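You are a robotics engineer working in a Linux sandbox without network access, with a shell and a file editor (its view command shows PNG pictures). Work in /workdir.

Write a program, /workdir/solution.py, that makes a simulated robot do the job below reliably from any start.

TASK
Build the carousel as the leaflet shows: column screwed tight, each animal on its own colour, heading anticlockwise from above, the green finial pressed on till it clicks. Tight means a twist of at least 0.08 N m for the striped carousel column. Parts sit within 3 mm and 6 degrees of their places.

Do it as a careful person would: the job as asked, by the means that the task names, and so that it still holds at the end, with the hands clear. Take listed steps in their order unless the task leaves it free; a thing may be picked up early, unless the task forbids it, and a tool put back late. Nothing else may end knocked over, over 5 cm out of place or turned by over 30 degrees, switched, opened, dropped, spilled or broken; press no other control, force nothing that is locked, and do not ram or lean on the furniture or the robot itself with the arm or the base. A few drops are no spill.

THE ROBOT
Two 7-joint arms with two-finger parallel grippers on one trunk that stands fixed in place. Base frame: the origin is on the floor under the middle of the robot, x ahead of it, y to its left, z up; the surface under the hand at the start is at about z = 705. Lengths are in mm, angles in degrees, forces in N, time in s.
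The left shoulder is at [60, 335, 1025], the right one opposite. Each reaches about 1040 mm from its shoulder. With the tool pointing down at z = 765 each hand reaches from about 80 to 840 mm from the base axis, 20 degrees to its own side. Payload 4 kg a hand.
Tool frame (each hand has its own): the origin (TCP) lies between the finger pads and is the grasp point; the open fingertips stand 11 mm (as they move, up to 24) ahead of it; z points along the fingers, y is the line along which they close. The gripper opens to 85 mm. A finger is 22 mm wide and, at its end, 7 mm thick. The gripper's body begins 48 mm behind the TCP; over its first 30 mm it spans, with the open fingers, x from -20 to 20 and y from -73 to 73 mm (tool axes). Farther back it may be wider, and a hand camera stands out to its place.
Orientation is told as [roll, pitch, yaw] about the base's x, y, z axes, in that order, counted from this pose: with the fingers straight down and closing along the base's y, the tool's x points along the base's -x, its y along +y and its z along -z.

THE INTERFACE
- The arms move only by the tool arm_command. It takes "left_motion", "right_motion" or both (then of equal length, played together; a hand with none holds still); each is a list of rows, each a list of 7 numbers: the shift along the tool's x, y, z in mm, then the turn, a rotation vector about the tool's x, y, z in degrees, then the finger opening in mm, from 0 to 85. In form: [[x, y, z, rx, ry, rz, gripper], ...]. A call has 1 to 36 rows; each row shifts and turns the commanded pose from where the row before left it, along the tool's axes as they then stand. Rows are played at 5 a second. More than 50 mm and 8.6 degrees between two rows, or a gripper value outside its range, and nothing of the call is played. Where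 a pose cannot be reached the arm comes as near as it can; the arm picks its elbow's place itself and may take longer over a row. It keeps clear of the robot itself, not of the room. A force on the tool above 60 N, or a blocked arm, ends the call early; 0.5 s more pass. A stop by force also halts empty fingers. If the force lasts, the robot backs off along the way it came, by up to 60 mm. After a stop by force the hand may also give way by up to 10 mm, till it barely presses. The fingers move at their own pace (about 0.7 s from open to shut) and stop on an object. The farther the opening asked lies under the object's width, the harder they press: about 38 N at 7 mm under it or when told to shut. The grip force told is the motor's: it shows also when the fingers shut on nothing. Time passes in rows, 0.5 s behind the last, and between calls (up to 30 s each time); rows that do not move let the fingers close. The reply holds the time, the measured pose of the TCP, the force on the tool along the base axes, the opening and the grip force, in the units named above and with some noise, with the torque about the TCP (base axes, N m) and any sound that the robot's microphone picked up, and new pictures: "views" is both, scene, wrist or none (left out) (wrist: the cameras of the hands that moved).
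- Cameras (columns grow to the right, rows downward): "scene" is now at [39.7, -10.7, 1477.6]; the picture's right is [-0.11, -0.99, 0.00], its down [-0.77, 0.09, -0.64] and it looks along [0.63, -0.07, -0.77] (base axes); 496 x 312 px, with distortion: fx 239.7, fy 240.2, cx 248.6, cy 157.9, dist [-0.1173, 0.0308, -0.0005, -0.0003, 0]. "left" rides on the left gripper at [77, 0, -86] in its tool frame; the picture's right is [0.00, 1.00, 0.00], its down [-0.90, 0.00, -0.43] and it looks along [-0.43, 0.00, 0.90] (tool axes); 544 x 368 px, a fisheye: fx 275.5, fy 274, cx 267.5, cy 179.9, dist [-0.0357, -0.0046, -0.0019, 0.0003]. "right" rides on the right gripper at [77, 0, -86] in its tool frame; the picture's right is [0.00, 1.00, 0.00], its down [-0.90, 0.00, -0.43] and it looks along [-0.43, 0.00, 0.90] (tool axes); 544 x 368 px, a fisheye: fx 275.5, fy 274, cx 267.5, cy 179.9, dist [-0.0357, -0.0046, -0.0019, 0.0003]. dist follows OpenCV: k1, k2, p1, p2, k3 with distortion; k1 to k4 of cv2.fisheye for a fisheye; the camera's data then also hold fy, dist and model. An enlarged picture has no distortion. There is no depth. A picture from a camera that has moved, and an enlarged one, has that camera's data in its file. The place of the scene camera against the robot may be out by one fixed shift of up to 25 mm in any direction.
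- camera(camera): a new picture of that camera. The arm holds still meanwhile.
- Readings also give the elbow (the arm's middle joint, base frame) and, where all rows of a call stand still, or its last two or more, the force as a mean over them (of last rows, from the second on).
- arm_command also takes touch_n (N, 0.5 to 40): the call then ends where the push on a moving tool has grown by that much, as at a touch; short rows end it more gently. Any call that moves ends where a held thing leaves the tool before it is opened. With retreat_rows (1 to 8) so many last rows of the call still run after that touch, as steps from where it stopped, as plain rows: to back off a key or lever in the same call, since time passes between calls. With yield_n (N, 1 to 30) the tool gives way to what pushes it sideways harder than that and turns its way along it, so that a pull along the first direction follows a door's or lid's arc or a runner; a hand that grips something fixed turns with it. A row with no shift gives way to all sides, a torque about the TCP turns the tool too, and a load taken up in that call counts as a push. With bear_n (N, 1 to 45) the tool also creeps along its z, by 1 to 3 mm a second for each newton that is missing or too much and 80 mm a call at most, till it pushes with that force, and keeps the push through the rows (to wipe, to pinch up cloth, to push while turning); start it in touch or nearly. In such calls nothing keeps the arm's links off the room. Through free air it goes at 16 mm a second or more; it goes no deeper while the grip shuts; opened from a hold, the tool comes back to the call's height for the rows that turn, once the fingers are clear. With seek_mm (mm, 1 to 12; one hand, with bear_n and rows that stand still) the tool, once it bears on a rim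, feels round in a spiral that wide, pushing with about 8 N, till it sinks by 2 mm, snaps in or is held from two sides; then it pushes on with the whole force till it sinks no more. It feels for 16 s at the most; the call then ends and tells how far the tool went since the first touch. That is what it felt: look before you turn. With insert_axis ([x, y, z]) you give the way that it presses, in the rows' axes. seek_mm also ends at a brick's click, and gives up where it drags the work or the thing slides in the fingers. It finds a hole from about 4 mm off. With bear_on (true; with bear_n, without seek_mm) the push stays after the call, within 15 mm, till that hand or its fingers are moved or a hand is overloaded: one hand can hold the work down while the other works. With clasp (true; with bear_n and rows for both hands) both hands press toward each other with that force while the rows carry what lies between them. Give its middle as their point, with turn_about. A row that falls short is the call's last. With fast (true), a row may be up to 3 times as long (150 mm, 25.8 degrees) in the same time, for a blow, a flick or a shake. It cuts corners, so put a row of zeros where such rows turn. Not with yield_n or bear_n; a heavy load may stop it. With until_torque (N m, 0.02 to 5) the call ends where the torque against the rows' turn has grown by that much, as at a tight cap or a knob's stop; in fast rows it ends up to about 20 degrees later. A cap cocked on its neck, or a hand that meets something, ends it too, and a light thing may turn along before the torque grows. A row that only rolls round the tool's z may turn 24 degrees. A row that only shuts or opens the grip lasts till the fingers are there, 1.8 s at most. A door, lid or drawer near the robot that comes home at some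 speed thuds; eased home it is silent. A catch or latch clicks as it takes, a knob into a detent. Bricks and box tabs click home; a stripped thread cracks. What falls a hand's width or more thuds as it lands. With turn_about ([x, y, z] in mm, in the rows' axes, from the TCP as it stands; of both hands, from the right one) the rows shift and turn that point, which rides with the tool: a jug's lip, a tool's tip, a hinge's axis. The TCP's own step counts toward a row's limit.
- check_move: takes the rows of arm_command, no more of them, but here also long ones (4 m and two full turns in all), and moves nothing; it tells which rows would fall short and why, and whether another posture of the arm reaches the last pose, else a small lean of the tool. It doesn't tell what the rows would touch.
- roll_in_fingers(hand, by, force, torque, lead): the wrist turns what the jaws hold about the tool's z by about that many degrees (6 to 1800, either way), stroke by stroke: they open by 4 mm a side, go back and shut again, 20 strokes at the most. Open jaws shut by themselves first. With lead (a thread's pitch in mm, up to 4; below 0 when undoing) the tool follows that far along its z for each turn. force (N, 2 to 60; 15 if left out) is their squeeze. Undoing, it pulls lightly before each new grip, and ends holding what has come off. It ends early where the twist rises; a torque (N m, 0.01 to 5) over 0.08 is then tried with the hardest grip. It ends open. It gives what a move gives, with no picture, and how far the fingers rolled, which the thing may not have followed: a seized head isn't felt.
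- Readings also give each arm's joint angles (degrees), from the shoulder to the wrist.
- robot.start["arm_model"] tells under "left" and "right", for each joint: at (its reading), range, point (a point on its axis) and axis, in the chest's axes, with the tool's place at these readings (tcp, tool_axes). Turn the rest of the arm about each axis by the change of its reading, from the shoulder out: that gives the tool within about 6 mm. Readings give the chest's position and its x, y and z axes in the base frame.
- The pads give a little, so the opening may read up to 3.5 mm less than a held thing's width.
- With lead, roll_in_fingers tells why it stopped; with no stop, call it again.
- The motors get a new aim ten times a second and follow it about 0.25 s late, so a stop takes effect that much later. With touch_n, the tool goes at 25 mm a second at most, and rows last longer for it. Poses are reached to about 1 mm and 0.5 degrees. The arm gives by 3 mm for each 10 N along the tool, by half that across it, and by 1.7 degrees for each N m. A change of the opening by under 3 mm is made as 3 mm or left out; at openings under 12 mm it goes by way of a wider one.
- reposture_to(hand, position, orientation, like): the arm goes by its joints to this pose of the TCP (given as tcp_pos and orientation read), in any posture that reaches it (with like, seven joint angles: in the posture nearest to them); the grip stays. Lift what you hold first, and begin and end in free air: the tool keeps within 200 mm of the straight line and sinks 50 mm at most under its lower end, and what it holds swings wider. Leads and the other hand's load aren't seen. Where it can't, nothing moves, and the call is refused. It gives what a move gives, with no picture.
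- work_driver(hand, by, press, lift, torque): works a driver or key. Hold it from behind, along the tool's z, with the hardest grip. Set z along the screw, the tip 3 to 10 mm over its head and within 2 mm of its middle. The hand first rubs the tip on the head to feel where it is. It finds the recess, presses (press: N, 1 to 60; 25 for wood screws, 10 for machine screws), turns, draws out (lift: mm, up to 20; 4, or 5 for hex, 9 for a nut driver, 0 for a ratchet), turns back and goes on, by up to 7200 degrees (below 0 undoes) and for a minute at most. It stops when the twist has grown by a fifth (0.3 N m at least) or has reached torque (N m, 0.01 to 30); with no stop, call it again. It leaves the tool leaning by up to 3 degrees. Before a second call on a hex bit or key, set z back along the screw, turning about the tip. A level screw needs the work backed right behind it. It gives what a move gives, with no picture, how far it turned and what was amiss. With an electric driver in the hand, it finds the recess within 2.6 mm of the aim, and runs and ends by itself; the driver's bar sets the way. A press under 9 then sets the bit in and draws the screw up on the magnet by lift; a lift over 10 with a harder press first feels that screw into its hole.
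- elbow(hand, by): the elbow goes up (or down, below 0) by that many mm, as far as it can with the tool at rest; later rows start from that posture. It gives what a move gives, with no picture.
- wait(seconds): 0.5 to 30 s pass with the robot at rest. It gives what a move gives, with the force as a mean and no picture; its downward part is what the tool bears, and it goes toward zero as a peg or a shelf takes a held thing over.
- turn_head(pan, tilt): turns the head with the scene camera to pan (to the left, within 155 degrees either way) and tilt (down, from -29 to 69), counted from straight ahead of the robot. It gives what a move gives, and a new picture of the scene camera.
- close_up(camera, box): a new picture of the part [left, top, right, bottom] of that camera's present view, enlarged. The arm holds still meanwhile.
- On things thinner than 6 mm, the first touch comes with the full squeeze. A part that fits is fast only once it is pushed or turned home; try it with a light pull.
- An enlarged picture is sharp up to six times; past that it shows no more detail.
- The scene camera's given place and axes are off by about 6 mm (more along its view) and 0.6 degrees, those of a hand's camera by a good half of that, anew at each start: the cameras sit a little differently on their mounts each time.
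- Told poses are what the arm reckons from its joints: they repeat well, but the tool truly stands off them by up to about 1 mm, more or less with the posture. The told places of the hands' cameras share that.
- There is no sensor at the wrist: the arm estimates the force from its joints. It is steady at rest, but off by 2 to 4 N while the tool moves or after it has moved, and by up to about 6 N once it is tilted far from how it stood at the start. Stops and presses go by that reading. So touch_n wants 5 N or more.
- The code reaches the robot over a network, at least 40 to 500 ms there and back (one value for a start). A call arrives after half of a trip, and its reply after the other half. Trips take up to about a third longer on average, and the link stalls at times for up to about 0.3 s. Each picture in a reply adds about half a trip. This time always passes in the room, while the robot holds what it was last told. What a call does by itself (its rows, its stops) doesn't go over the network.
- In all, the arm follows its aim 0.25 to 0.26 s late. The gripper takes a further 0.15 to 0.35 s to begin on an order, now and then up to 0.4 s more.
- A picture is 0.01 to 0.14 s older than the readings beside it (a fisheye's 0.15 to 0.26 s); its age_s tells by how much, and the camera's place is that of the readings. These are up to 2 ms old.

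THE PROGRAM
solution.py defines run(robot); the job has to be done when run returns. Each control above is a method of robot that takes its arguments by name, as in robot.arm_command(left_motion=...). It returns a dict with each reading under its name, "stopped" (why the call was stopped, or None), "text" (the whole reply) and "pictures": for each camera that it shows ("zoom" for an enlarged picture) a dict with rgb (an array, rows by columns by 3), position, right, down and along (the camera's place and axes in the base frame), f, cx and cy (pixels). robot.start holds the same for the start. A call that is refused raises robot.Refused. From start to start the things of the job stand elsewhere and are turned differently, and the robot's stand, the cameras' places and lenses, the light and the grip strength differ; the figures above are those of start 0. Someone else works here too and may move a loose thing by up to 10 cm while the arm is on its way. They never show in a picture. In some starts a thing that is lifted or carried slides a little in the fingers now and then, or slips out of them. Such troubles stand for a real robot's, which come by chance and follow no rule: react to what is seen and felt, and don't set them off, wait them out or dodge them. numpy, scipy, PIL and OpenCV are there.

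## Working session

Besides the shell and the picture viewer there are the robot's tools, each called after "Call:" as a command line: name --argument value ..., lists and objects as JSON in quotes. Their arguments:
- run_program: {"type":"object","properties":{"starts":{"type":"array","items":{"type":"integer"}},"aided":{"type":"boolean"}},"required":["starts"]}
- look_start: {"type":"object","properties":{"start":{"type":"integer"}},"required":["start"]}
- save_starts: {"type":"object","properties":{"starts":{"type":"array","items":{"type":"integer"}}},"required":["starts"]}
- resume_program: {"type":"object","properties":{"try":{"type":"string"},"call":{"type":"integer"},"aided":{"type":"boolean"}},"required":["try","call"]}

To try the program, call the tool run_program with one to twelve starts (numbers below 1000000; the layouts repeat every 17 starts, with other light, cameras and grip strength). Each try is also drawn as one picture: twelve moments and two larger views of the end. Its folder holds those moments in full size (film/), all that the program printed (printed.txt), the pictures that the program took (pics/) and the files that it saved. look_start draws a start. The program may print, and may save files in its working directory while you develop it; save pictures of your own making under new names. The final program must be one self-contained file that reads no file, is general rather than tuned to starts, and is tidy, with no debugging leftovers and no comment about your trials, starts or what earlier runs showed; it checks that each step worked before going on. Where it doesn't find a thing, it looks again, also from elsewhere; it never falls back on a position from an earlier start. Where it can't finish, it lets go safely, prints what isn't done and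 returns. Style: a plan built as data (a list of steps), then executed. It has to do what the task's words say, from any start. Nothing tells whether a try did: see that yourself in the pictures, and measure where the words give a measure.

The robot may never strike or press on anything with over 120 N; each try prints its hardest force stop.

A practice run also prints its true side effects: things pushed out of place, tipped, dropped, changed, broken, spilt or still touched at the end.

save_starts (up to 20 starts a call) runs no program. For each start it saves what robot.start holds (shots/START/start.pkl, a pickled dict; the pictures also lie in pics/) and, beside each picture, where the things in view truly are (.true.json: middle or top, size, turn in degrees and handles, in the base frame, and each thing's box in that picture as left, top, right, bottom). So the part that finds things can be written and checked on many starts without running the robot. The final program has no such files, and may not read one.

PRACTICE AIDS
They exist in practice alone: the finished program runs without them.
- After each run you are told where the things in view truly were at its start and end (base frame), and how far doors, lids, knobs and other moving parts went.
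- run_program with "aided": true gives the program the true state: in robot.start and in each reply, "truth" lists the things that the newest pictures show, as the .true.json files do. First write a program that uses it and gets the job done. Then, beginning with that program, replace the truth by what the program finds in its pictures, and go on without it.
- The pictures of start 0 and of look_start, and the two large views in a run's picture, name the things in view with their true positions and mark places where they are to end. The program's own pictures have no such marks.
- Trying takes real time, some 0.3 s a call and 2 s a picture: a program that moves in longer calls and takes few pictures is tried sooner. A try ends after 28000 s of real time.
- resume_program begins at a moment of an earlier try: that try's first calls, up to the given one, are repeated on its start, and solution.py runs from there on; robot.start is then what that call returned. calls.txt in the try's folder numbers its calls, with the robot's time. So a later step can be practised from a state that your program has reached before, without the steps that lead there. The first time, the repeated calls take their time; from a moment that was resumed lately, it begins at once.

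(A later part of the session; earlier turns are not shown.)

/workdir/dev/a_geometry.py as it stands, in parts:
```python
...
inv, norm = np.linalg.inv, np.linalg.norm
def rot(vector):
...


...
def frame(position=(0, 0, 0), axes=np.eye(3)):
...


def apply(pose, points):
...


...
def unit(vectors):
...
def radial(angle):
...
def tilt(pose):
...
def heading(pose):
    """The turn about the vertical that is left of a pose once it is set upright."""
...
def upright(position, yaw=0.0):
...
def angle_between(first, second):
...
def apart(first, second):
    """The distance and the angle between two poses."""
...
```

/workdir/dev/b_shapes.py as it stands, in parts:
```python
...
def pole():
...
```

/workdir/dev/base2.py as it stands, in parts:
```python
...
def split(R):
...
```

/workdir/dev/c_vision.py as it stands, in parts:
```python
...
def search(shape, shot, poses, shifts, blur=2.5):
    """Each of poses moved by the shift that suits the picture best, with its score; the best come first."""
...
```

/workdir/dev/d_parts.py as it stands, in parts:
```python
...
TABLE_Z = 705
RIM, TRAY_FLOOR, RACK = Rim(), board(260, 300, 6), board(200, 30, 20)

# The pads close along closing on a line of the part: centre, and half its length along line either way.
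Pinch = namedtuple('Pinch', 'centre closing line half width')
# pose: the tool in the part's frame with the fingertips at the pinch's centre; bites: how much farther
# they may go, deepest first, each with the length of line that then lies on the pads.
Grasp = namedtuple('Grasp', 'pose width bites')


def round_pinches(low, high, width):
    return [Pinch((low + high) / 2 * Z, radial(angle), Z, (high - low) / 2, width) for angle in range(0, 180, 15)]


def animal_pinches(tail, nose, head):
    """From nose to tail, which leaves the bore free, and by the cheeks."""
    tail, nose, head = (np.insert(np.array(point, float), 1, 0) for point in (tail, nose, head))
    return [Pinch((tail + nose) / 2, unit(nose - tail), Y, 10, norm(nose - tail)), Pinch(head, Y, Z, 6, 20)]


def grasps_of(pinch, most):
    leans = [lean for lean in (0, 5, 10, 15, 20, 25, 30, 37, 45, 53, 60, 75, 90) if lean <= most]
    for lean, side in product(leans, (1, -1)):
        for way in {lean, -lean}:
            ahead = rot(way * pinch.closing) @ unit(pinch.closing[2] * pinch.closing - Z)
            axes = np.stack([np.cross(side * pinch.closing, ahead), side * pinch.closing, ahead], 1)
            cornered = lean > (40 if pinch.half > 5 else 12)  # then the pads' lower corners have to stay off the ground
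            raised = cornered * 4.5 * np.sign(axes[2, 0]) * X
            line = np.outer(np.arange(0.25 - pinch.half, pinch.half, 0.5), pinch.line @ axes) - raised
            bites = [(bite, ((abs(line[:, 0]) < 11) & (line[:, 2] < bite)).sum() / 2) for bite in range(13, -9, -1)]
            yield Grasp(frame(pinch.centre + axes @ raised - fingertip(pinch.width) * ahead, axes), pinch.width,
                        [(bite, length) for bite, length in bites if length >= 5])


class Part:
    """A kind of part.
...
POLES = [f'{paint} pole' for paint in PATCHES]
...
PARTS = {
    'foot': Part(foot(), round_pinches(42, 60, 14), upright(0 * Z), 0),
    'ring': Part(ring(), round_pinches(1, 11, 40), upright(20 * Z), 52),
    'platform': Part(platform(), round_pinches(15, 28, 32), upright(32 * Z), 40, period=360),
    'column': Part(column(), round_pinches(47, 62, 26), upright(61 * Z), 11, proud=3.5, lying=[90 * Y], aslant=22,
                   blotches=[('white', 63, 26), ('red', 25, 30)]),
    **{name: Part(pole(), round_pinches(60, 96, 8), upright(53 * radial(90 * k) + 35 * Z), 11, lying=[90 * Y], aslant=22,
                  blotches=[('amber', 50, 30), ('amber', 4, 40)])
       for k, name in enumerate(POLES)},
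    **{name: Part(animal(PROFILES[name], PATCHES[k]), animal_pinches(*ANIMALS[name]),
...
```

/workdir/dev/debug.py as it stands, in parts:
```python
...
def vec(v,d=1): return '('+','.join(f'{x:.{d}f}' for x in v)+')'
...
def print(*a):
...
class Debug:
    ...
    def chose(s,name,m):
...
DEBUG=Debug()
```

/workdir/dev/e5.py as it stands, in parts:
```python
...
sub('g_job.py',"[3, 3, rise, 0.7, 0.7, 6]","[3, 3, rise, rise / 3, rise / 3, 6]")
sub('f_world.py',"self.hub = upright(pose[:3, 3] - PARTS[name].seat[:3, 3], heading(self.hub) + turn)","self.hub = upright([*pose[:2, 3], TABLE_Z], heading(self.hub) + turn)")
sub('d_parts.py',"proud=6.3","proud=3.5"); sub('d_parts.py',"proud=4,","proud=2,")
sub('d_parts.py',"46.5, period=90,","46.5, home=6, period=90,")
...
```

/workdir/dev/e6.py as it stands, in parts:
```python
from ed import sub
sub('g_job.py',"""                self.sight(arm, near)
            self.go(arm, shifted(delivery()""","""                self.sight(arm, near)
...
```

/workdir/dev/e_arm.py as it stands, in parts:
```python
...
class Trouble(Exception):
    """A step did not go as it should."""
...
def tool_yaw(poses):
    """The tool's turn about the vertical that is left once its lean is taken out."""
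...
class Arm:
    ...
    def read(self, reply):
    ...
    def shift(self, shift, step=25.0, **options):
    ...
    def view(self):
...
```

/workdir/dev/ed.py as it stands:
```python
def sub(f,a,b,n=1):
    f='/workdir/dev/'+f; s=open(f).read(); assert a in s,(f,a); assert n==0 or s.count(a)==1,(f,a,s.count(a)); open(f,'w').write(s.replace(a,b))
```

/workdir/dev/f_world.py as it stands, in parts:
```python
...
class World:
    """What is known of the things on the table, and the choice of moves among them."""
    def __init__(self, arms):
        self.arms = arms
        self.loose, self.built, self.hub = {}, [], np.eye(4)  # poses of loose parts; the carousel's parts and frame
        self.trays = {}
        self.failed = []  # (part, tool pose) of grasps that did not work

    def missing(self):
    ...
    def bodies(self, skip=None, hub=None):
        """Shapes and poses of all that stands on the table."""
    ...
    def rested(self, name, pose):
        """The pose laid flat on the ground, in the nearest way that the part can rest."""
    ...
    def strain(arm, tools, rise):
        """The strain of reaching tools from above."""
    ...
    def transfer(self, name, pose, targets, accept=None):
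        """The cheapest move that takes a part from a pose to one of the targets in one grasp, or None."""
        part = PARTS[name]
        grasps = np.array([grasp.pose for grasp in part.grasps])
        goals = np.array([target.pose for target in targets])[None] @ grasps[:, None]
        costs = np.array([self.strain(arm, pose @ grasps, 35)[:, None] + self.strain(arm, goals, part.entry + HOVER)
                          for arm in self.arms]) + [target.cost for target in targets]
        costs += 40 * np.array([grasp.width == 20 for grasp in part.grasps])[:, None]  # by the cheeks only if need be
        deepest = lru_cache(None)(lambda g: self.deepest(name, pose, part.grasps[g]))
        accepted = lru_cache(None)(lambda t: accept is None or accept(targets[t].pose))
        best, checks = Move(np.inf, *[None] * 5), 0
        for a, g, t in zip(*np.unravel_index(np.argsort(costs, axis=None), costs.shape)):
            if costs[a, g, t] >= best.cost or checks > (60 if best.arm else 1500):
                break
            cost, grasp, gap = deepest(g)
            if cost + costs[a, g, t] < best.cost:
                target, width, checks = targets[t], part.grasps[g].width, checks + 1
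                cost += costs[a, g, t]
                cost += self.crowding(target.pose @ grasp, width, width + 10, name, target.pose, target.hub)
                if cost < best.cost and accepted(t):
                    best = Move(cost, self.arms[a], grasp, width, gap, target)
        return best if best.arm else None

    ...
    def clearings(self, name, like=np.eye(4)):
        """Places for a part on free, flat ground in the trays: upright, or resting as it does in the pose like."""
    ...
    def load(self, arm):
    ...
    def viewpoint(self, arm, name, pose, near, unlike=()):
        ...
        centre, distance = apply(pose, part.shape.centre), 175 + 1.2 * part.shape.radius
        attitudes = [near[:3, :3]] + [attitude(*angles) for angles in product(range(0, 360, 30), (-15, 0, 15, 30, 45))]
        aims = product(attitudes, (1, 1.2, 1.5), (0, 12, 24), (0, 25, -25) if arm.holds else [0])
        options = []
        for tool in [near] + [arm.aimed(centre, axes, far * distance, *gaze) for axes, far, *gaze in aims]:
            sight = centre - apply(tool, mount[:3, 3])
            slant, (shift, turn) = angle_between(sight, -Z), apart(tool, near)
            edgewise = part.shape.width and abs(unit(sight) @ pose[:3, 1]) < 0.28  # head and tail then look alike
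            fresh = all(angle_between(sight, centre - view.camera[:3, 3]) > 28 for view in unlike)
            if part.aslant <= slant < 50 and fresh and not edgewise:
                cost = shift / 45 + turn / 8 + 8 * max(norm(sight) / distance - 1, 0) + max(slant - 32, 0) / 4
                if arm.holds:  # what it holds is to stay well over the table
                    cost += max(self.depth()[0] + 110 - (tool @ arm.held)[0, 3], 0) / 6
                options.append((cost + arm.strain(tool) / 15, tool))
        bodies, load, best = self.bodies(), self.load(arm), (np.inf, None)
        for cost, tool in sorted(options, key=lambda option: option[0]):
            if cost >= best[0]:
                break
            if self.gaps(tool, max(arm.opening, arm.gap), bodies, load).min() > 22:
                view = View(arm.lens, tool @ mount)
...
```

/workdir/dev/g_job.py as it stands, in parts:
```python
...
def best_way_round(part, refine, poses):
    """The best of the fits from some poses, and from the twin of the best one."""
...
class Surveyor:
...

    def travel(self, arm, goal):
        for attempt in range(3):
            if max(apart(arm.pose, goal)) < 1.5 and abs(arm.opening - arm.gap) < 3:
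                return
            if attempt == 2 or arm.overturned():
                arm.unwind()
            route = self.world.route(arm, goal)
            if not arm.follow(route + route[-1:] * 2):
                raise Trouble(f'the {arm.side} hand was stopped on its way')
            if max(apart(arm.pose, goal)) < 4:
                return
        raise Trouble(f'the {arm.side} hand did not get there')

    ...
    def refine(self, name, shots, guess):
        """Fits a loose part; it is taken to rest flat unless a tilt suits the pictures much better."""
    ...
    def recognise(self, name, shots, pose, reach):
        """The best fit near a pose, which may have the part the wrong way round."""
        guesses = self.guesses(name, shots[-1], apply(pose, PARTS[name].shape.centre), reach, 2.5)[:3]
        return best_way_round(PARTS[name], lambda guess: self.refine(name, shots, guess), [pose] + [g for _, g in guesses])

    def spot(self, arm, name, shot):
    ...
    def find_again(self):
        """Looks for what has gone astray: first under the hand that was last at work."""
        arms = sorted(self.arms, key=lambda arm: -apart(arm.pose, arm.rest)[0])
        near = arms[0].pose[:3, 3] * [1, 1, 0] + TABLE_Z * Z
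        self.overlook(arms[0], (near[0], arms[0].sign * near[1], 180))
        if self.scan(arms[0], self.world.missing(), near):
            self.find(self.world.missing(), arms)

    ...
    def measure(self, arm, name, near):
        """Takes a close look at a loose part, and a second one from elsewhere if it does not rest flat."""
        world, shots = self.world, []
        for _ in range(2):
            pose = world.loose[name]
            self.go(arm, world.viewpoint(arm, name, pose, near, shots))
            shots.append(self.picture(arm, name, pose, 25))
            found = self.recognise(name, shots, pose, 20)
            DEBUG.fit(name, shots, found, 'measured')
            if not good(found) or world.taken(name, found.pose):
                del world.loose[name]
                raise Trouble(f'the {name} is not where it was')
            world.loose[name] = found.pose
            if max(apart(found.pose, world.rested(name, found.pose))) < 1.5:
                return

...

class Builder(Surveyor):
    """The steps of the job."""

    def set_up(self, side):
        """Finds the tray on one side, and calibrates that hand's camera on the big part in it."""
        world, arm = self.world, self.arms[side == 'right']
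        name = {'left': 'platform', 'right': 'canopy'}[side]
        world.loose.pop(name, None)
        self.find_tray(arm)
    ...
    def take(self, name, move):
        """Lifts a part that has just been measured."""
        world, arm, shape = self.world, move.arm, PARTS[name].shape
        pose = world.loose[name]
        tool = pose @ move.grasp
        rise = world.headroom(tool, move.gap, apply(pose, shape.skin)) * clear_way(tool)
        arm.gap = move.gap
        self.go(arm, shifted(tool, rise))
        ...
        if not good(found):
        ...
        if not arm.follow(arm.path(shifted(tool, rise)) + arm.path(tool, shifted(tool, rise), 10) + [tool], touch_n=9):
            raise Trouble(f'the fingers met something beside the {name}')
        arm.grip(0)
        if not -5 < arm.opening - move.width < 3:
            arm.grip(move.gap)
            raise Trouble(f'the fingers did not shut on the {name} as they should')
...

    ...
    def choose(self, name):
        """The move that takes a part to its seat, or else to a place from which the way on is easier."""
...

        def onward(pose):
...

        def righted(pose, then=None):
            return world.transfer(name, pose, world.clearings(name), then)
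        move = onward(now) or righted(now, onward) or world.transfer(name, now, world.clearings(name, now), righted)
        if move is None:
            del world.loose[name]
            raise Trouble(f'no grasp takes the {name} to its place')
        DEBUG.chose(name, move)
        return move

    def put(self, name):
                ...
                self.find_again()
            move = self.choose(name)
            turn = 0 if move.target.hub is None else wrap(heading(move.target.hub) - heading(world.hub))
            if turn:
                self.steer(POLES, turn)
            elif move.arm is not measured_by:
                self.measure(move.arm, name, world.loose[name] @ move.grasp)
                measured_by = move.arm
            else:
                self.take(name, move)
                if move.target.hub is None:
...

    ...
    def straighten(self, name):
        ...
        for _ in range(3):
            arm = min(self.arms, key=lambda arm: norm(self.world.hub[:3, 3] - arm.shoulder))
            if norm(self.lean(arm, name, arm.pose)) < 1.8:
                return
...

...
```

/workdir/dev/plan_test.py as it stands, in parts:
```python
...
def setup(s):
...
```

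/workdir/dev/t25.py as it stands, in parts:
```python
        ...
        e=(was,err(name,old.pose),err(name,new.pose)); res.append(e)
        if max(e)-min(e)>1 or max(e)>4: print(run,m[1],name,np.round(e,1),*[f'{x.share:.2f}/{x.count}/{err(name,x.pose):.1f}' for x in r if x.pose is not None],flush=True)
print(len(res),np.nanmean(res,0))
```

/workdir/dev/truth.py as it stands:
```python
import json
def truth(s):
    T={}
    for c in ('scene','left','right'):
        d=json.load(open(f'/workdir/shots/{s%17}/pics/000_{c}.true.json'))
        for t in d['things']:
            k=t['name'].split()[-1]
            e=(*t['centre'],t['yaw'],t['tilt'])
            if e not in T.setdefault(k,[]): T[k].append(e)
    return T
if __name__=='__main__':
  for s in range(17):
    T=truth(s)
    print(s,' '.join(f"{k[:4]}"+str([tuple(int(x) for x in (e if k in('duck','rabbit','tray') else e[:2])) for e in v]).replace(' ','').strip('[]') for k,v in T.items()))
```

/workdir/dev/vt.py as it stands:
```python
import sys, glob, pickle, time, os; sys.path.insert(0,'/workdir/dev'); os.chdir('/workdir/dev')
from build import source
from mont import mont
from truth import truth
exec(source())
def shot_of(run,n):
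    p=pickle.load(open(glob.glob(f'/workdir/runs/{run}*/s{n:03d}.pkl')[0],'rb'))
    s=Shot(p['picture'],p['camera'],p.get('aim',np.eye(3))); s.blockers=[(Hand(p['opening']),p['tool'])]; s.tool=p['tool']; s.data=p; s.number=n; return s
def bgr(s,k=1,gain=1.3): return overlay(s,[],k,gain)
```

```bash
cd /workdir/dev && sed -i 's/print(run,m\[1\]/builtins.print(run,m[1]/' t25.py && export OMP_NUM_THREADS=1 OPENBLAS_NUM_THREADS=1 && (nohup python3 t25.py '02[23]' > ../tmp/a.txt 2>&1 &) ; (OMP_NUM_THREADS=1 OPENBLAS_NUM_THREADS=1 nohup python3 t25.py '02[05]' > ../tmp/b.txt 2>&1 &); sleep 2; cat plan_test.py
```

```text
import sys, pickle, time; sys.path.insert(0,'/workdir/dev')
from build import source
from truth import truth
exec(source())
class Fake:
    def __init__(s,start): s.start=start
def setup(s):
    start=pickle.load(open(f'/workdir/shots/{s}/start.pkl','rb')); b=Builder(Fake(start)); w=b.world; DEBUG.builder=b; T=truth(s)
    trays=sorted(T['tray'],key=lambda t:-t[1]); w.trays['right']=upright([*trays[-1][:2],705],trays[-1][3]+90)
    if len(trays)>1 and trays[0][1]>0: w.trays['left']=upright([*trays[0][:2],705],trays[0][3]+90)
    else:
        d=np.array(T['ring'][0][:2])-T['column'][0][:2]; w.trays['left']=upright([*T['column'][0][:2],705],bearing(d))@upright([0,100,0])
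    for k,p in enumerate(POLES): w.loose[p]=w.rack()@upright((50*k-75)*X)
    for n,part in PARTS.items():
        if n in POLES: continue
        t=T[n][0]; yaw=t[3]+(45 if n in('platform','canopy') else 0)
        w.loose[n]=w.rested(n,shifted(part.rest(yaw*Z,90*X if t[4]>60 else 0*X),t[:3]))
    w.set_hub('foot',w.loose.pop('foot')); w.built.append('foot')
    return b
if __name__=='__main__':
  for s in map(int,sys.argv[1:]):
    print('LAYOUT',s); b=setup(s); w=b.world
    for name in list(PARTS)[1:]:
        try:
            m=b.choose(name)
            for _ in range(3):
                if m.target.hub is None: w.loose[name]=m.target.pose; m=b.choose(name)
        except Trouble as e: print('   !!!',e); w.loose.pop(name,0); w.built.append(name); continue
        turn=wrap(heading(m.target.hub)-heading(w.hub))
        if turn:
            hubs=[w.hub@upright(0*Z,by) for by in np.linspace(0,turn,1+int(np.ceil(abs(turn)/6)))]
            print('     steer costs',[round(w.touch_plan([apply(w.seat(p,h),90*Z) for h in hubs],hubs,8,p).cost) if w.touch_plan([apply(w.seat(p,h),90*Z) for h in hubs],hubs,8,p).arm else None for p in POLES])
        w.hub=m.target.hub; w.loose.pop(name); w.built.append(name)
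        if name=='platform': w.set_hub(name,m.target.pose)
```

```bash
cd /workdir/dev && cat > t26.py <<'EOF'
exec(open('/workdir/dev/vt.py').read())
def world_of(run,n):
    w=World([]); w.__dict__.update(shot_of(run,n).data['world']); return w
for run,n,c,yaw in (('029_start28',81,(641,-223,715),18.6),('029_start29',103,(645,-366,715),176),('029_start29',103,(625,-203,709),None),('029_start27',165,(867,-291,723),-160),('029_start27',421,(699,-230,721),0),('029_start27',165,(776,-96,709),0)):
    w=world_of(run,n); T=w.trays['right']
    print(run,c,'in tray frame',vec(apply(inv(T),c)),'tray yaw',round(heading(T),1),yaw,'hub',vec(w.hub[:3,3]))
EOF
python3 t26.py; cat ../tmp/a.txt ../tmp/b.txt; python3 - <<'EOF'
import cv2,numpy as np,glob
fs=[glob.glob(f'/workdir/runs/{r}/f{n:03d}_*.jpg')[0] for r,n in (('029_start28',81),('029_start29',82),('029_start27',165),('029_start27',421),('029_start28',99))]
ims=[cv2.resize(cv2.imread(f),(380,380)) for f in fs]
cv2.imwrite('/workdir/tmp/m.jpg',np.vstack([np.hstack(ims[:3]),np.hstack(ims[3:]+[ims[0]*0])]))
EOF
```

```text
029_start28 (641, -223, 715) in tray frame (-46.0,56.4,10.0) tray yaw -2.6 18.6 hub (698.1,-20.6,705.0)
029_start29 (645, -366, 715) in tray frame (9.7,34.4,10.0) tray yaw -0.1 176 hub (600.8,-110.9,705.0)
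029_start29 (625, -203, 709) in tray frame (-10.7,197.4,4.0) tray yaw -0.1 None hub (600.8,-110.9,705.0)
029_start27 (867, -291, 723) in tray frame (132.0,109.0,18.0) tray yaw 0.1 -160 hub (655.5,-121.2,705.0)
029_start27 (699, -230, 721) in tray frame (-35.9,170.3,16.0) tray yaw 0.1 0 hub (655.4,-120.1,705.0)
029_start27 (776, -96, 709) in tray frame (41.3,304.2,4.0) tray yaw 0.1 0 hub (655.5,-121.2,705.0)
020_start2 73 red pole [20.8  1.1  3.3] 0.84/116/1.1 0.89/127/3.3 0.94/169/21.7
020_start3 95 dog [0.6 3.4 0.6] 0.54/76/0.6 0.54/76/0.8 0.70/96/3.4
020_start4 97 blue pole [ 1.2  1.2 18.7] 0.61/76/1.2 0.86/66/18.7 0.90/69/18.6
```

View /workdir/tmp/m.jpg

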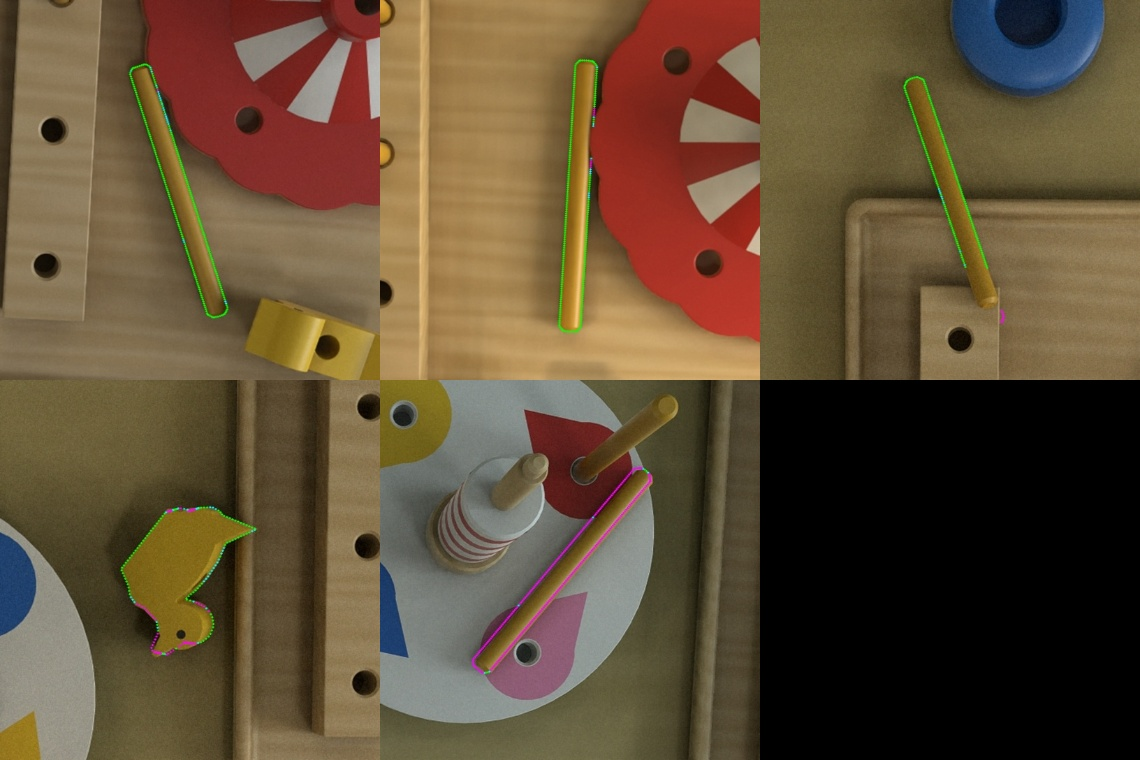

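```bash
cd /workdir/dev && cp -r /workdir/dev /workdir/tmp/dev_backup_2300 2>/dev/null; cat > /tmp/e.py <<'EOF'
exec(open('/workdir/dev/ed.py').read())
sub('d_parts.py',"""# The pads close along closing on a line of the part: centre, and half its length along line either way.
Pinch = namedtuple('Pinch', 'centre closing line half width')""","""# The pads close along closing on a line of the part: centre, and half its length along line either way.
# A pinch with a cost is used only if need be.
Pinch = namedtuple('Pinch', 'centre closing line half width cost')""")
sub('d_parts.py',"Grasp = namedtuple('Grasp', 'pose width bites')","Grasp = namedtuple('Grasp', 'pose width cost bites')")
sub('d_parts.py',"""def round_pinches(low, high, width):
    return [Pinch((low + high) / 2 * Z, radial(angle), Z, (high - low) / 2, width) for angle in range(0, 180, 15)]""",
"""def round_pinches(low, high, width, cost=0):
    return [Pinch((low + high) / 2 * Z, radial(angle), Z, (high - low) / 2, width, cost) for angle in range(0, 180, 15)]""")
sub('d_parts.py',"Y, 10, norm(nose - tail)), Pinch(head, Y, Z, 6, 20)]","Y, 10, norm(nose - tail), 0), Pinch(head, Y, Z, 6, 20, 40)]")
sub('d_parts.py',"""axes), pinch.width,
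                        [(bite""","""axes), pinch.width, pinch.cost,
                        [(bite""")
sub('d_parts.py',"""    **{name: Part(pole(), round_pinches(60, 96, 8), upright(53 * radial(90 * k) + 35 * Z), 11, lying=[90 * Y], aslant=22,
                  blotches=[('amber', 50, 30), ('amber', 4, 40)])
""","""    **{name: Part(pole(), round_pinches(60, 96, 8) + round_pinches(88, 100, 8, 50), upright(53 * radial(90 * k) + 35 * Z),
                  11, lying=[90 * Y], aslant=22, blotches=[('amber', 50, 30), ('amber', 4, 40)])
""")
sub('f_world.py',"""        costs += 40 * np.array([grasp.width == 20 for grasp in part.grasps])[:, None]  # by the cheeks only if need be
""","""        costs += [[grasp.cost] for grasp in part.grasps]
""")
sub('f_world.py',"""        self.failed = []  # (part, tool pose) of grasps that did not work
""","""        self.strayed = set()  # parts that were lost for a time, and so may lie anyhow
        self.failed = []  # (part, tool pose) of grasps that did not work
""")
sub('f_world.py',"""            fresh = all(angle_between(sight, centre - view.camera[:3, 3]) > 28 for view in unlike)
            if part.aslant <= slant < 50 and fresh and not edgewise:
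                cost = shift / 45 + turn / 8 + 8 * max(norm(sight) / distance - 1, 0) + max(slant - 32, 0) / 4
""","""            if part.aslant <= slant < 50 and not edgewise:
                cost = shift / 45 + turn / 8 + 8 * max(norm(sight) / distance - 1, 0) + max(slant - 32, 0) / 4
                cost += 100 * any(angle_between(sight, centre - view.camera[:3, 3]) < 28 for view in unlike)
""")
sub('g_job.py',"""        \"\"\"The best fit near a pose, which may have the part the wrong way round.\"\"\"
        guesses = self.guesses(name, shots[-1], apply(pose, PARTS[name].shape.centre), reach, 2.5)[:3]
        return best_way_round(PARTS[name], lambda guess: self.refine(name, shots, guess), [pose] + [g for _, g in guesses])
""","""        \"\"\"The best fit near a pose, which may have the part the wrong way round, or too far from the first camera.\"\"\"
        part, centre = PARTS[name], apply(pose, PARTS[name].shape.centre)
        guesses = self.guesses(name, shots[-1], centre, reach, 2.5)[:3]
        if len(shots) > 1:
            depths = np.outer(np.arange(-46, 24, 2), unit(centre - shots[0].camera[:3, 3]))
            guesses += search(part.shape, shots[-1], [pose], depths)
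        return best_way_round(part, lambda guess: self.refine(name, shots, guess), [pose] + [g for _, g in guesses])
""")
sub('g_job.py',"""        near = arms[0].pose[:3, 3] * [1, 1, 0] + TABLE_Z * Z
""","""        near = arms[0].pose[:3, 3] * [1, 1, 0] + TABLE_Z * Z
        self.world.strayed.update(self.world.missing())
""")
sub('g_job.py',"""and a second one from elsewhere if it does not rest flat.""","""and a second one from elsewhere if it may not rest flat.""")
sub('g_job.py',"""            if max(apart(found.pose, world.rested(name, found.pose))) < 1.5:""","""            if name not in world.strayed and max(apart(found.pose, world.rested(name, found.pose))) < 1.5:""")
sub('g_job.py',"""            raise Trouble(f'the fingers met something beside the {name}')
""","""            raise Trouble(f'the fingers met something beside the {name}')
        if lying_pole(name, pose):  # it stays on the pads only if they reach down to the ground
            arm.shift(-3 * Z)
""")
sub('g_job.py',"""        move = onward(now) or righted(now, onward) or world.transfer(name, now, world.clearings(name, now), righted)
        if move is None:
            del world.loose[name]
            raise Trouble(f'no grasp takes the {name} to its place')
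        DEBUG.chose(name, move)
        return move
""","""
        def moved(pose):
            return world.transfer(name, pose, world.clearings(name, pose), righted)
        poses = [now, now @ frame(100 * Z, rot(180 * X))] if lying_pole(name, now) else [now]  # either end may be its top
        for way in (onward, lambda pose: righted(pose, onward), moved):
            moves = [(move, pose) for move, pose in zip(map(way, poses), poses) if move]
            if moves:
                move, world.loose[name] = min(moves, key=lambda option: option[0].cost)
                DEBUG.chose(name, move)
                return move
""")
sub('g_job.py',"""to a place from which the way on is easier.\"\"\"""","""to a place from which the way on is easier; None if there is none.\"\"\"""")
sub('g_job.py',"""            move = self.choose(name)
            turn = 0 if""","""            move = self.choose(name)
            if move is None:
                if measured_by:
                    del world.loose[name]
                    raise Trouble(f'no grasp takes the {name} to its place')
                measured_by = self.nearest(world.loose[name])
                self.measure(measured_by, name, measured_by.pose)
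                continue
            turn = 0 if""")
sub('g_job.py',"""            arm = min(self.arms, key=lambda arm: norm(self.world.hub[:3, 3] - arm.shoulder))
""","""            arm = self.nearest(self.world.hub)
""")
sub('g_job.py',"""    def travel(self, arm, goal):
""","""    def nearest(self, pose):
        return min(self.arms, key=lambda arm: norm(pose[:3, 3] - arm.shoulder))

    def travel(self, arm, goal):
""")
sub('g_job.py',"""class Builder(Surveyor):""","""def lying_pole(name, pose):
    return name in POLES and tilt(pose) > 45


class Builder(Surveyor):""")
EOF
python3 /tmp/e.py; cat ../tmp/a.txt ../tmp/b.txt
cat > t27.py <<'EOF'
import sys; sys.argv=sys.argv[:1]
from plan_test import *
import glob
def stored(run,n): return pickle.load(open(glob.glob(f'/workdir/runs/{run}*/s{n:03d}.pkl')[0],'rb'))['world']
def lying(c,yaw,tilt=90): 
    P=frame(c,rot(yaw*Z)@rot(tilt*Y)); return P@frame(-50*Z)
b=setup(8); w=b.world
for run,n,name,pose in (('029_start28',81,'yellow pole',lying((641,-225,715),18.6)),('029_start29',82,'yellow pole',lying((645,-366,715),176.5)),
    ('029_start29',103,'pink pole',lying((625,-203,709),20)),('029_start29',103,'pink pole',lying((625,-203,709),70)),('029_start27',165,'pink pole',lying((867,-291,723),26,107)),('029_start28',99,'pink pole',lying((682,-58,755),140))):
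    w.__dict__.update(stored(run,n)); w.loose[name]=pose
    for m in w.missing(): w.loose[m]=upright([300,900,705])
    t=time.time(); m=b.choose(name); print(run,name,m is not None,round(time.time()-t,1))
EOF
python3 t27.py
```

```text
023_start13 139 rabbit [0.9 0.9 2.2] 0.87/108/0.9 0.95/118/2.2 0.91/160/6.2
221 [1.07 1.1  1.11]
e)-min(e)>1 or max(e)>4: builtins.print(run,m[1],name,np.round(e,1),*[f'{x.share:.2f}/{x.count}/{err(name,x.pose):.1f}' for x in r if x.pose is not None],flush=True)
                                    ^^^^^^^^^^^^^^^^^^^^^^^^^^^^^^^^^^^^^^^^^^^^^^^^^^^^^^^^^^^^^^^^^^^^^^^^^^^^^^^^^^^^^^^^^^^^^^^^^^^^^^^^^^^^^^^^^^^^^^^^^^^^^^^^^^^
TypeError: print() got an unexpected keyword argument 'flush'
020_start2 73 red pole [20.8  1.1  3.3] 0.84/116/1.1 0.89/127/3.3 0.94/169/21.7
020_start3 95 dog [0.6 3.4 0.6] 0.54/76/0.6 0.54/76/0.8 0.70/96/3.4
020_start4 97 blue pole [ 1.2  1.2 18.7] 0.61/76/1.2 0.86/66/18.7 0.90/69/18.6
029_start28 yellow pole False 8.2
 MOVE yellow pole right cost 160 width 8+13 y176 l0 y-45 l90 turn 0 cpu 12
029_start29 yellow pole True 2.0
029_start29 pink pole False 13.6
029_start29 pink pole False 25.0
 MOVE pink pole right cost 104 width 8+13 y-172 l43 y119 l37 turn 0 cpu 52
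029_start27 pink pole True 2.4
029_start28 pink pole False 24.5
```

```bash
cd /workdir/dev && grep -n "carousel pole" ../runs/029_start29/printed.txt | tail -3 | cut -c1-400; cat > t28.py <<'EOF'
exec(open('t27.py').read().split('for run,n,name')[0])
for run,n,name,pose in (('029_start28',81,'yellow pole',lying((641,-225,715),18.6)),('029_start28',99,'pink pole',lying((682,-58,755),140))):
    w.__dict__.update(stored(run,n)); w.loose[name]=pose
    for m in w.missing(): w.loose[m]=upright([300,900,705])
    for P in (pose,pose@frame(100*Z,rot(180*X))):
        out=[]
        for g in PARTS[name].grasps:
            T=P@g.pose
            if not g.bites or abs(T[2,1])>.3 or T[2,2]>-.5: continue
            T=T@frame(g.bites[-1][0]*Z)
            gaps=w.gaps(T,15,w.bodies(name)); out.append((round(gaps.min(),1),g.cost,round(tool_yaw(T)),round(angle_between(T[:3,2],-Z)),vec(T[:3,3],0),np.round(gaps[gaps<6],1),[round(float(a.strain(T))) if a.strain(T)<1e5 else None for a in b.arms]))
        print(run,name); [print('  ',*o) for o in sorted(out,key=lambda o:-o[0])[:3]]
EOF
python3 t28.py
```

```text
6:LOST yellow pole carousel pole (626,-156,790) t0 carousel pole (645,-366,715) t90 carousel pole (660,-295,761) t0 carousel pole (710,-295,761) t0
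12:LOST pink pole carousel pole (626,-159,790) t2 carousel pole (645,-366,715) t90 carousel pole (575,-64,790) t0 carousel pole (625,-203,709) t90
22:LOST blue pole carousel pole (626,-156,790) t0 carousel pole (645,-366,715) t90 carousel pole (552,6,719) t77 carousel pole (625,-203,709) t90
029_start28 yellow pole
   -2.5 0 19 15 (670,-209,739) [-2.   0.2 -2.5] [None, 44]
   -2.5 0 -161 15 (670,-209,739) [-2.   0.2 -2.5] [None, 15]
   -2.5 0 19 15 (678,-213,739) [-2.5  3.   2.  -0.4] [None, 54]
029_start28 yellow pole
   0.2 0 -161 15 (612,-241,739) [1.2 0.2] [None, 16]
   0.2 0 19 15 (612,-241,739) [1.2 0.2] [None, 53]
   0.2 0 -161 15 (608,-229,739) [3.6 0.2] [66, 15]
029_start28 pink pole
   0.2 0 140 37 (643,-26,777) [0.2 4.3] [None, 41]
   0.2 50 140 15 (641,-32,779) [0.2] [15, 18]
   0.2 50 -40 15 (641,-32,779) [0.2] [45, 21]
029_start28 pink pole
   -0.2 50 -40 15 (724,-93,777) [-0.2 -0.2] [None, None]
   -0.2 50 140 15 (724,-93,777) [-0.2 -0.2] [None, None]
   -0.2 50 -38 21 (720,-98,777) [ 0.8 -0.2] [None, 28]
```

```bash
cd /workdir/dev && cat > t28.py <<'EOF'
exec(open('t27.py').read().split('for run,n,name')[0])
for run,n,name,pose in (('029_start28',81,'yellow pole',lying((641,-225,715),18.6)),('029_start28',99,'pink pole',lying((682,-58,755),140))):
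    w.__dict__.update(stored(run,n)); w.loose[name]=pose
    for m in w.missing(): w.loose[m]=upright([300,900,705])
    print(run,name,{k:vec(v[:3,3],0) for k,v in w.loose.items()},w.built)
    names={id(p.shape):k for k,p in PARTS.items()}; names.update({id(RIM):'rim',id(RACK):'rack',id(TRAY_FLOOR):'floor'})
    for P in (pose,pose@frame(100*Z,rot(180*X))):
        for g in PARTS[name].grasps:
            T=P@g.pose
            if not g.bites or T[2,2]>-.999: continue
            T=T@frame(g.bites[-1][0]*Z)
            print('  ',g.cost,g.bites[-1],round(tool_yaw(T)),vec(T[:3,3],0),{names[id(s)]:round(float(x),1) for s,p in w.bodies(name) for x in w.gaps(T,15,[(s,p)])[2:] if x<8},[round(float(a.strain(T))) if a.strain(T)<1e5 else None for a in b.arms])
EOF
python3 t28.py
```

```text
029_start28 yellow pole {'dog': '(595,352,711)', 'fish': '(592,236,711)', 'finial': '(598,158,711)', 'canopy': '(709,-284,711)', 'blue pole': '(714,-178,711)', 'pink pole': '(764,-180,711)', 'duck': '(585,-276,711)', 'rabbit': '(668,-492,705)', 'yellow pole': '(594,-241,715)'} ['foot', 'ring', 'platform', 'column', 'red pole']
   0 (0, np.float64(15.5)) 19 (672,-215,739) {'canopy': -4.0, 'floor': 4.0, 'rack': 0.6} [None, 33]
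   0 (0, np.float64(15.5)) -161 (672,-215,739) {'canopy': -4.0, 'floor': 4.0, 'rack': 0.6} [None, 0]
   50 (0, np.float64(6.0)) 19 (687,-210,739) {'canopy': -4.0, 'floor': 4.0, 'rack': -5.2} [None, 33]
   50 (0, np.float64(6.0)) -161 (687,-210,739) {'canopy': -4.0, 'pink pole': 5.5, 'floor': 4.0, 'rack': -5.2} [None, 0]
   0 (0, np.float64(15.5)) -161 (610,-235,739) {'duck': 0.1, 'floor': 4.0} [None, 0]
   0 (0, np.float64(15.5)) 19 (610,-235,739) {'duck': 0.1, 'floor': 4.0} [None, 34]
   50 (0, np.float64(6.0)) -161 (595,-240,739) {'duck': -3.7, 'floor': 4.0} [None, 0]
   50 (0, np.float64(6.0)) 19 (595,-240,739) {'duck': -3.7, 'floor': 4.0} [None, 34]
029_start28 pink pole {'dog': '(595,352,711)', 'fish': '(592,236,711)', 'finial': '(598,158,711)', 'canopy': '(709,-284,711)', 'duck': '(585,-276,711)', 'rabbit': '(668,-492,705)', 'pink pole': '(720,-90,755)'} ['foot', 'ring', 'platform', 'column', 'red pole', 'yellow pole', 'blue pole']
   0 (0, np.float64(15.5)) 140 (657,-37,779) {'platform': 4.0, 'column': -5.8} [5, 3]
   0 (0, np.float64(15.5)) -40 (657,-37,779) {'platform': 4.0, 'column': -5.8} [38, 6]
   50 (0, np.float64(6.0)) 140 (645,-27,779) {'platform': 4.0, 'column': 2.4, 'blue pole': -3.4} [0, 3]
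   50 (0, np.float64(6.0)) -40 (645,-27,779) {'platform': 4.0, 'column': 2.4, 'blue pole': -3.4} [34, 6]
   0 (0, np.float64(15.5)) -40 (707,-79,779) {'platform': 4.0, 'column': 2.5, 'red pole': -10.1} [None, 7]
   0 (0, np.float64(15.5)) 140 (707,-79,779) {'platform': 4.0, 'column': 2.5, 'red pole': -10.1} [None, 5]
   50 (0, np.float64(6.0)) -40 (719,-89,779) {'platform': 4.0, 'red pole': -7.9} [None, 11]
   50 (0, np.float64(6.0)) 140 (719,-89,779) {'platform': 4.0, 'red pole': -7.9} [None, 8]
```

```bash
cd /workdir/dev && grep -A1 " DROPPED" ../runs/029_start2*/log.txt | grep "#" | cut -c9-60; python3 resume.py 029_start29 8 "_st['loose'].pop('yellow pole'); DEBUG.stop_at=9"; ls ../runs/029_start29/state*
```

```text
029_start27/log.txt-   #266 t404 r 1 (688.3,-174.6,9
029_start27/log.txt-   #462 t693 r 1 (783.9,-292.1,9
029_start27/log.txt-   #505 t784 l 1 (636.6,119.0,84
029_start27/log.txt-   #829 t1196 r 1 (643.6,-186.7,
029_start27/log.txt-   #863 t1256 r 1 (639.3,-130.1,
029_start28/log.txt-   #252 t401 r 1 (659.7,-151.4,9
029_start28/log.txt-   #287 t465 r 1 (627.1,-65.1,92
029_start28/log.txt-   #395 t718 r 1 (706.3,-284.7,9
029_start28/log.txt-   #424 t769 r 1 (619.1,-9.2,960
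029_start29/log.txt-   #250 t393 r 1 (583.4,-170.9,9
029_start29/log.txt-   #278 t468 r 1 (637.6,-165.8,9
029_start29/log.txt-   #309 t526 r 1 (604.6,-220.5,9
029_start29/log.txt-   #348 t622 r 1 (590.1,-84.4,92
029_start29/log.txt-   #459 t816 r 1 (668.4,-320.8,8
029_start29/log.txt-   #490 t870 r 1 (585.3,-113.1,1
/workdir/runs/029_start29 call 241
../runs/029_start29/state00.pkl
../runs/029_start29/state01.pkl
../runs/029_start29/state02.pkl
../runs/029_start29/state03.pkl
../runs/029_start29/state04.pkl
../runs/029_start29/state05.pkl
../runs/029_start29/state06.pkl
../runs/029_start29/state07.pkl
../runs/029_start29/state08.pkl
../runs/029_start29/state09.pkl
../runs/029_start29/state10.pkl
../runs/029_start29/state11.pkl
../runs/029_start29/state12.pkl
../runs/029_start29/state13.pkl
../runs/029_start29/state14.pkl
../runs/029_start29/state15.pkl
../runs/029_start29/state16.pkl
../runs/029_start29/state17.pkl
../runs/029_start29/state18.pkl
../runs/029_start29/state19.pkl
../runs/029_start29/state20.pkl
../runs/029_start29/state21.pkl
../runs/029_start29/state22.pkl
../runs/029_start29/state23.pkl
../runs/029_start29/state24.pkl
../runs/029_start29/state25.pkl
../runs/029_start29/state26.pkl
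```

Call:
resume_program --try "029_start29" --call 250 --aided true

```text
start 29: the program ran to its end; ended at 453 s after 30 calls; force stops 0; side effects: none; picture: runs/030_start29/film.png
truly, at the start (base frame, mm): carousel foot middle [598.0, -111.0, 741.0], turned 40.0 degrees; wooden spacer ring middle [695.0, 58.0, 717.0], turned -96.0 degrees; carousel platform middle [660.0, 213.0, 725.0], turned -76.0 degrees; carousel pole middle [560.0, -295.0, 761.0], turned -90.0 degrees; carousel pole middle [610.0, -295.0, 761.0], turned -90.0 degrees; carousel pole middle [660.0, -295.0, 761.0], turned -90.0 degrees; carousel pole middle [710.0, -295.0, 761.0], turned -90.0 degrees; carousel dog middle [546.0, 258.0, 732.0], turned -88.0 degrees; carousel duck middle [542.0, -335.0, 731.0], turned -1.0 degrees; carousel fish middle [538.0, 144.0, 729.0], turned -108.0 degrees; carousel rabbit middle [535.0, -520.0, 733.0], turned -105.0 degrees; carousel canopy middle [665.0, -445.0, 730.0], turned -80.0 degrees; striped carousel column middle [615.0, 66.0, 765.0], turned -96.0 degrees; carousel finial middle [540.0, 65.0, 724.0], turned -96.0 degrees; wooden play tray middle [625.0, 166.0, 712.0], turned -96.0 degrees; wooden play tray middle [635.0, -400.0, 718.0], turned -90.0 degrees
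truly, at the end (base frame, mm): carousel foot middle [600.0, -110.0, 741.0], turned 39.0 degrees; carousel platform middle [599.0, -110.0, 751.0], turned -106.0 degrees; carousel pole middle [623.0, -158.0, 790.0], turned -106.0 degrees; carousel pole middle [645.0, -85.0, 790.0], turned -56.0 degrees; carousel pole middle [660.0, -295.0, 761.0], turned -90.0 degrees; carousel pole middle [710.0, -295.0, 761.0], turned -90.0 degrees; carousel dog middle [546.0, 258.0, 732.0], turned -88.0 degrees; carousel duck middle [542.0, -335.0, 731.0], turned -1.0 degrees; carousel fish middle [538.0, 144.0, 729.0], turned -108.0 degrees; carousel rabbit middle [535.0, -520.0, 733.0], turned -105.0 degrees; carousel canopy middle [665.0, -445.0, 730.0], turned -80.0 degrees; striped carousel column middle [600.0, -110.0, 820.0], turned -110.0 degrees; carousel finial middle [540.0, 65.0, 724.0], turned -96.0 degrees; wooden play tray middle [625.0, 166.0, 712.0], turned -96.0 degrees; left birch drawer middle [631.0, -106.0, 591.0], slid to 0.0 (shut 0.0, open 304.0); leaflet middle [937.0, 42.0, 838.0], turned -105.0 degrees
truly, parts that move: top grey drawer slides from 0 (shut) to 296 (open) mm: 0 at the start, 0 to 0 on the way, 0 at the end; left birch drawer slides from 0 (shut) to 304 (open) mm: 0 at the start, 0 to 0 on the way, 0 at the end; middle birch drawer slides from 0 (shut) to 304 (open) mm: 0 at the start, 0 to 0 on the way, 0 at the end
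```

```bash
cd /workdir/dev && cut -c1-175 ../runs/030_start29/log.txt; python3 resume.py 029_start27 9 "_st['loose'].pop('blue pole'); DEBUG.stop_at=10"
```

```text
=== STEP 8 the yellow pole in its hole call 242 t 0 cpu 2
   #243 t398 r 9 (570.5,-167.1,1030.7) y-180 l22 F(2,1,0) M0.14 o84.7 q52,-34
 SPOTS yellow pole 1 (557,-296) 0.32 (572,-279) 0.30 (646,-106) 0.26 (572,-279) 0.25
 FIT yellow pole spotted [2] (522.0,-356.1,715.0) y-3.9 t(6.1,89.8) 0.34 67  T d(-72.2,5.5,0.0) y86 t90
 FIT yellow pole spotted [3] (671.5,-279.9,715.0) y177.3 t(-4.3,-89.9) 0.04 8  T d(-38.4,17.5,-46.0) y-90 t0
 SPOTS yellow pole 4 (696,-367) 0.50 (696,-367) 0.50 (649,-100) 0.27 (592,-284) 0.22
 FIT yellow pole spotted [5] (594.1,-361.0,715.0) y-3.7 t(5.7,89.8) 0.94 253  T d(0.0,0.8,0.0) y86 t90
 MOVE yellow pole right cost 140 width 8+13 y176 l0 y-30 l90 turn 0 cpu 10
   #249 t410 r 13 (669.6,-361.4,846.2) y176 l0 F(1,0,-0) M0.06 o84.7 q65,-10
 FIT yellow pole measured [6] (693.8,-368.9,714.9) y176.2 t(-5.9,-89.9) 0.97 265  T d(-0.0,-0.6,-0.2) y86 t90
   #251 t414 r 10 (507.3,-361.6,814.0) y-180 l30 F(1,0,-1) M0.1 o84.7 q-16,-19
 FIT yellow pole measured [6, 7] (694.0,-368.8,715.3) y176.3 t(-5.9,-90.0) 0.97 526  T d(0.1,-0.6,0.1) y86 t90
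 MOVE yellow pole right cost 161 width 8+13 y176 l0 y-45 l90 turn 0 cpu 13
   #253 t422 r 11 (595.6,-362.5,763.3) y176 l0 F(1,0,2) M0.13 o20.9 q44,-8
 FIT yellow pole hover [8] (694.2,-368.9,715.3) y176.3 t(-5.8,-90.0) 0.99 261  T d(0.3,-0.7,0.1) y86 t90
   #255 t424 r 5 (596.2,-362.5,738.6) y176 l0 F(0,0,2) M0.16 o20.9 q41,-8 touch_n=9
   #256 t425 r 1 (595.9,-362.3,735.3) y176 l0 F(1,0,2) M0.16 o20.9 q41,-9
   #257 t427 r 1 (595.7,-362.1,735.7) y177 l0 F(2,1,0) M0.18 o7.9 q40,-8
   #258 t428 r 3 (596.3,-362.2,770.8) y176 l0 F(1,0,-1) M-0.01 o7.9 q44,-8
   #259 t435 r 28 (673.3,-28.6,906.4) y-30 l0 F(2,1,-0) M-0.01 o7.7 q91,114
 FIT platform seated [9] (599.8,-110.4,737.1) y-60.2 t(-0.0,-0.0) 0.89 505  T d(-0.2,-0.4,0.1) y-105 t0
 FIT yellow pole held [10] (588.5,21.7,885.3) y-30.5 t(45.7,77.3) 0.96 220  T d(0.6,-0.7,0.5) y-117 t91
  in hand change (0.3,0.5,-0.0) (0.1,-0.0,0.0)
   #262 t440 r 18 (631.3,-69.2,871.3) y-45 l90 F(2,0,-1) M-0.29 o7.7 q92,37
 FIT yellow pole held [11] (646.2,-83.8,771.5) y-44.6 t(-0.1,0.1) 0.94 216  T d(1.3,0.3,-0.5) y-55 t180
  in hand change (0.1,-0.0,-1.1) (-0.1,0.0,0.1)
   #264 t444 r 5 (631.3,-69.5,838.1) y-45 l90 F(1,0,2) M0.02 o7.7 q93,36 touch_n=7 stopped in row 5 (right hand): the force on the tool changed by as much as was asked; the co
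 LOWERED yellow pole height -1.6 [ 0.82 -0.03]
   #265 t445 r 1 (631.3,-69.5,838.1) y-45 l90 F(1,0,1) M0.03 o17.6 q93,36
   #266 t447 r 5 (630.8,-70.0,945.2) y-46 l90 F(2,-0,-2) M0.01 o17.6 q93,42
 FIT platform seated [12] (599.1,-109.4,737.0) y-60.7 t(0.0,0.0) 1.0 42  T d(0.1,0.6,-0.0) y-106 t0
 FIT yellow pole seated [13] (645.1,-83.3,739.8) y-60.6 t(-2.1,-1.6) 0.68 13  T d(-2.2,3.5,-0.3) y-56 t179
   #269 t452 r 16 (627.9,-78.2,937.6) y-30 l15 F(1,0,0) M0.14 o17.6 q71,100
 FIT platform seated [14] (599.6,-110.8,737.3) y-60.9 t(-0.0,-0.0) 0.93 490  T d(0.6,-0.8,0.3) y-106 t0
 FIT yellow pole seated [15] (646.2,-84.8,740.0) y-60.9 t(0.4,-0.0) 0.82 200  T d(1.2,-1.1,0.0) y-56 t180
=== STEP 9 the blue pole in its hole call 271 t 452 cpu 16
/workdir/runs/029_start27 call 257
```

```bash
cd /workdir/dev && python3 resume.py 029_start27 9 "_st['loose'].pop('blue pole'); DEBUG.stop_at=10"
```

```text
/workdir/runs/029_start27 call 257
```

Call:
resume_program --try "029_start27" --call 266 --aided true

```text
start 27: the program ran to its end; ended at 747 s after 221 calls; force stops 0; side effects: none; picture: runs/031_start27/film.png
truly, at the start (base frame, mm): carousel foot middle [654.0, -120.0, 741.0], turned -125.0 degrees; wooden spacer ring middle [801.0, 100.0, 717.0], turned -89.0 degrees; carousel platform middle [749.0, 250.0, 725.0], turned -69.0 degrees; carousel pole middle [660.0, -295.0, 761.0], turned -90.0 degrees; carousel pole middle [710.0, -295.0, 761.0], turned -90.0 degrees; carousel pole middle [760.0, -295.0, 761.0], turned -90.0 degrees; carousel pole middle [810.0, -295.0, 761.0], turned -90.0 degrees; carousel dog middle [631.0, 282.0, 732.0], turned -81.0 degrees; carousel duck middle [647.0, -384.0, 731.0], turned 85.0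 degrees; carousel fish middle [635.0, 168.0, 729.0], turned -101.0 degrees; carousel rabbit middle [718.0, -583.0, 727.0], turned 11.0 degrees; carousel canopy middle [765.0, -445.0, 730.0], turned -80.0 degrees; striped carousel column middle [721.0, 99.0, 765.0], turned -89.0 degrees; carousel finial middle [646.0, 90.0, 724.0], turned -89.0 degrees; wooden play tray middle [720.0, 199.0, 712.0], turned -89.0 degrees; wooden play tray middle [735.0, -400.0, 718.0], turned -90.0 degrees
truly, at the end (base frame, mm): carousel foot middle [655.0, -121.0, 741.0], turned -127.0 degrees; carousel platform middle [655.0, -121.0, 751.0], turned -93.0 degrees; carousel pole middle [690.0, -160.0, 790.0], turned -93.0 degrees; carousel pole middle [696.0, -88.0, 790.0], turned -65.0 degrees; carousel pole middle [620.0, -81.0, 790.0], turned -121.0 degrees; carousel pole middle [810.0, -295.0, 761.0], turned -90.0 degrees; carousel dog middle [631.0, 282.0, 732.0], turned -81.0 degrees; carousel duck middle [647.0, -384.0, 731.0], turned 85.0 degrees; carousel fish middle [635.0, 168.0, 729.0], turned -101.0 degrees; carousel rabbit middle [718.0, -583.0, 727.0], turned 11.0 degrees; carousel canopy middle [765.0, -445.0, 730.0], turned -80.0 degrees; striped carousel column middle [655.0, -121.0, 820.0], turned -126.0 degrees; carousel finial middle [646.0, 90.0, 724.0], turned -89.0 degrees; left birch drawer middle [731.0, -106.0, 591.0], slid to 0.0 (shut 0.0, open 304.0); wooden play tray middle [720.0, 199.0, 712.0], turned -89.0 degrees; wooden play tray middle [735.0, -400.0, 718.0], turned -90.0 degrees
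truly, parts that move: top grey drawer slides from 0 (shut) to 296 (open) mm: 0 at the start, 0 to 0 on the way, 0 at the end; left birch drawer slides from 0 (shut) to 304 (open) mm: 0 at the start, 0 to 0 on the way, 0 at the end; middle birch drawer slides from 0 (shut) to 304 (open) mm: 0 at the start, 0 to 0 on the way, 0 at the end
Trouble with the blue pole in its hole: the blue pole does not go on
Trouble with the blue pole in its hole: the blue pole does not go on
```

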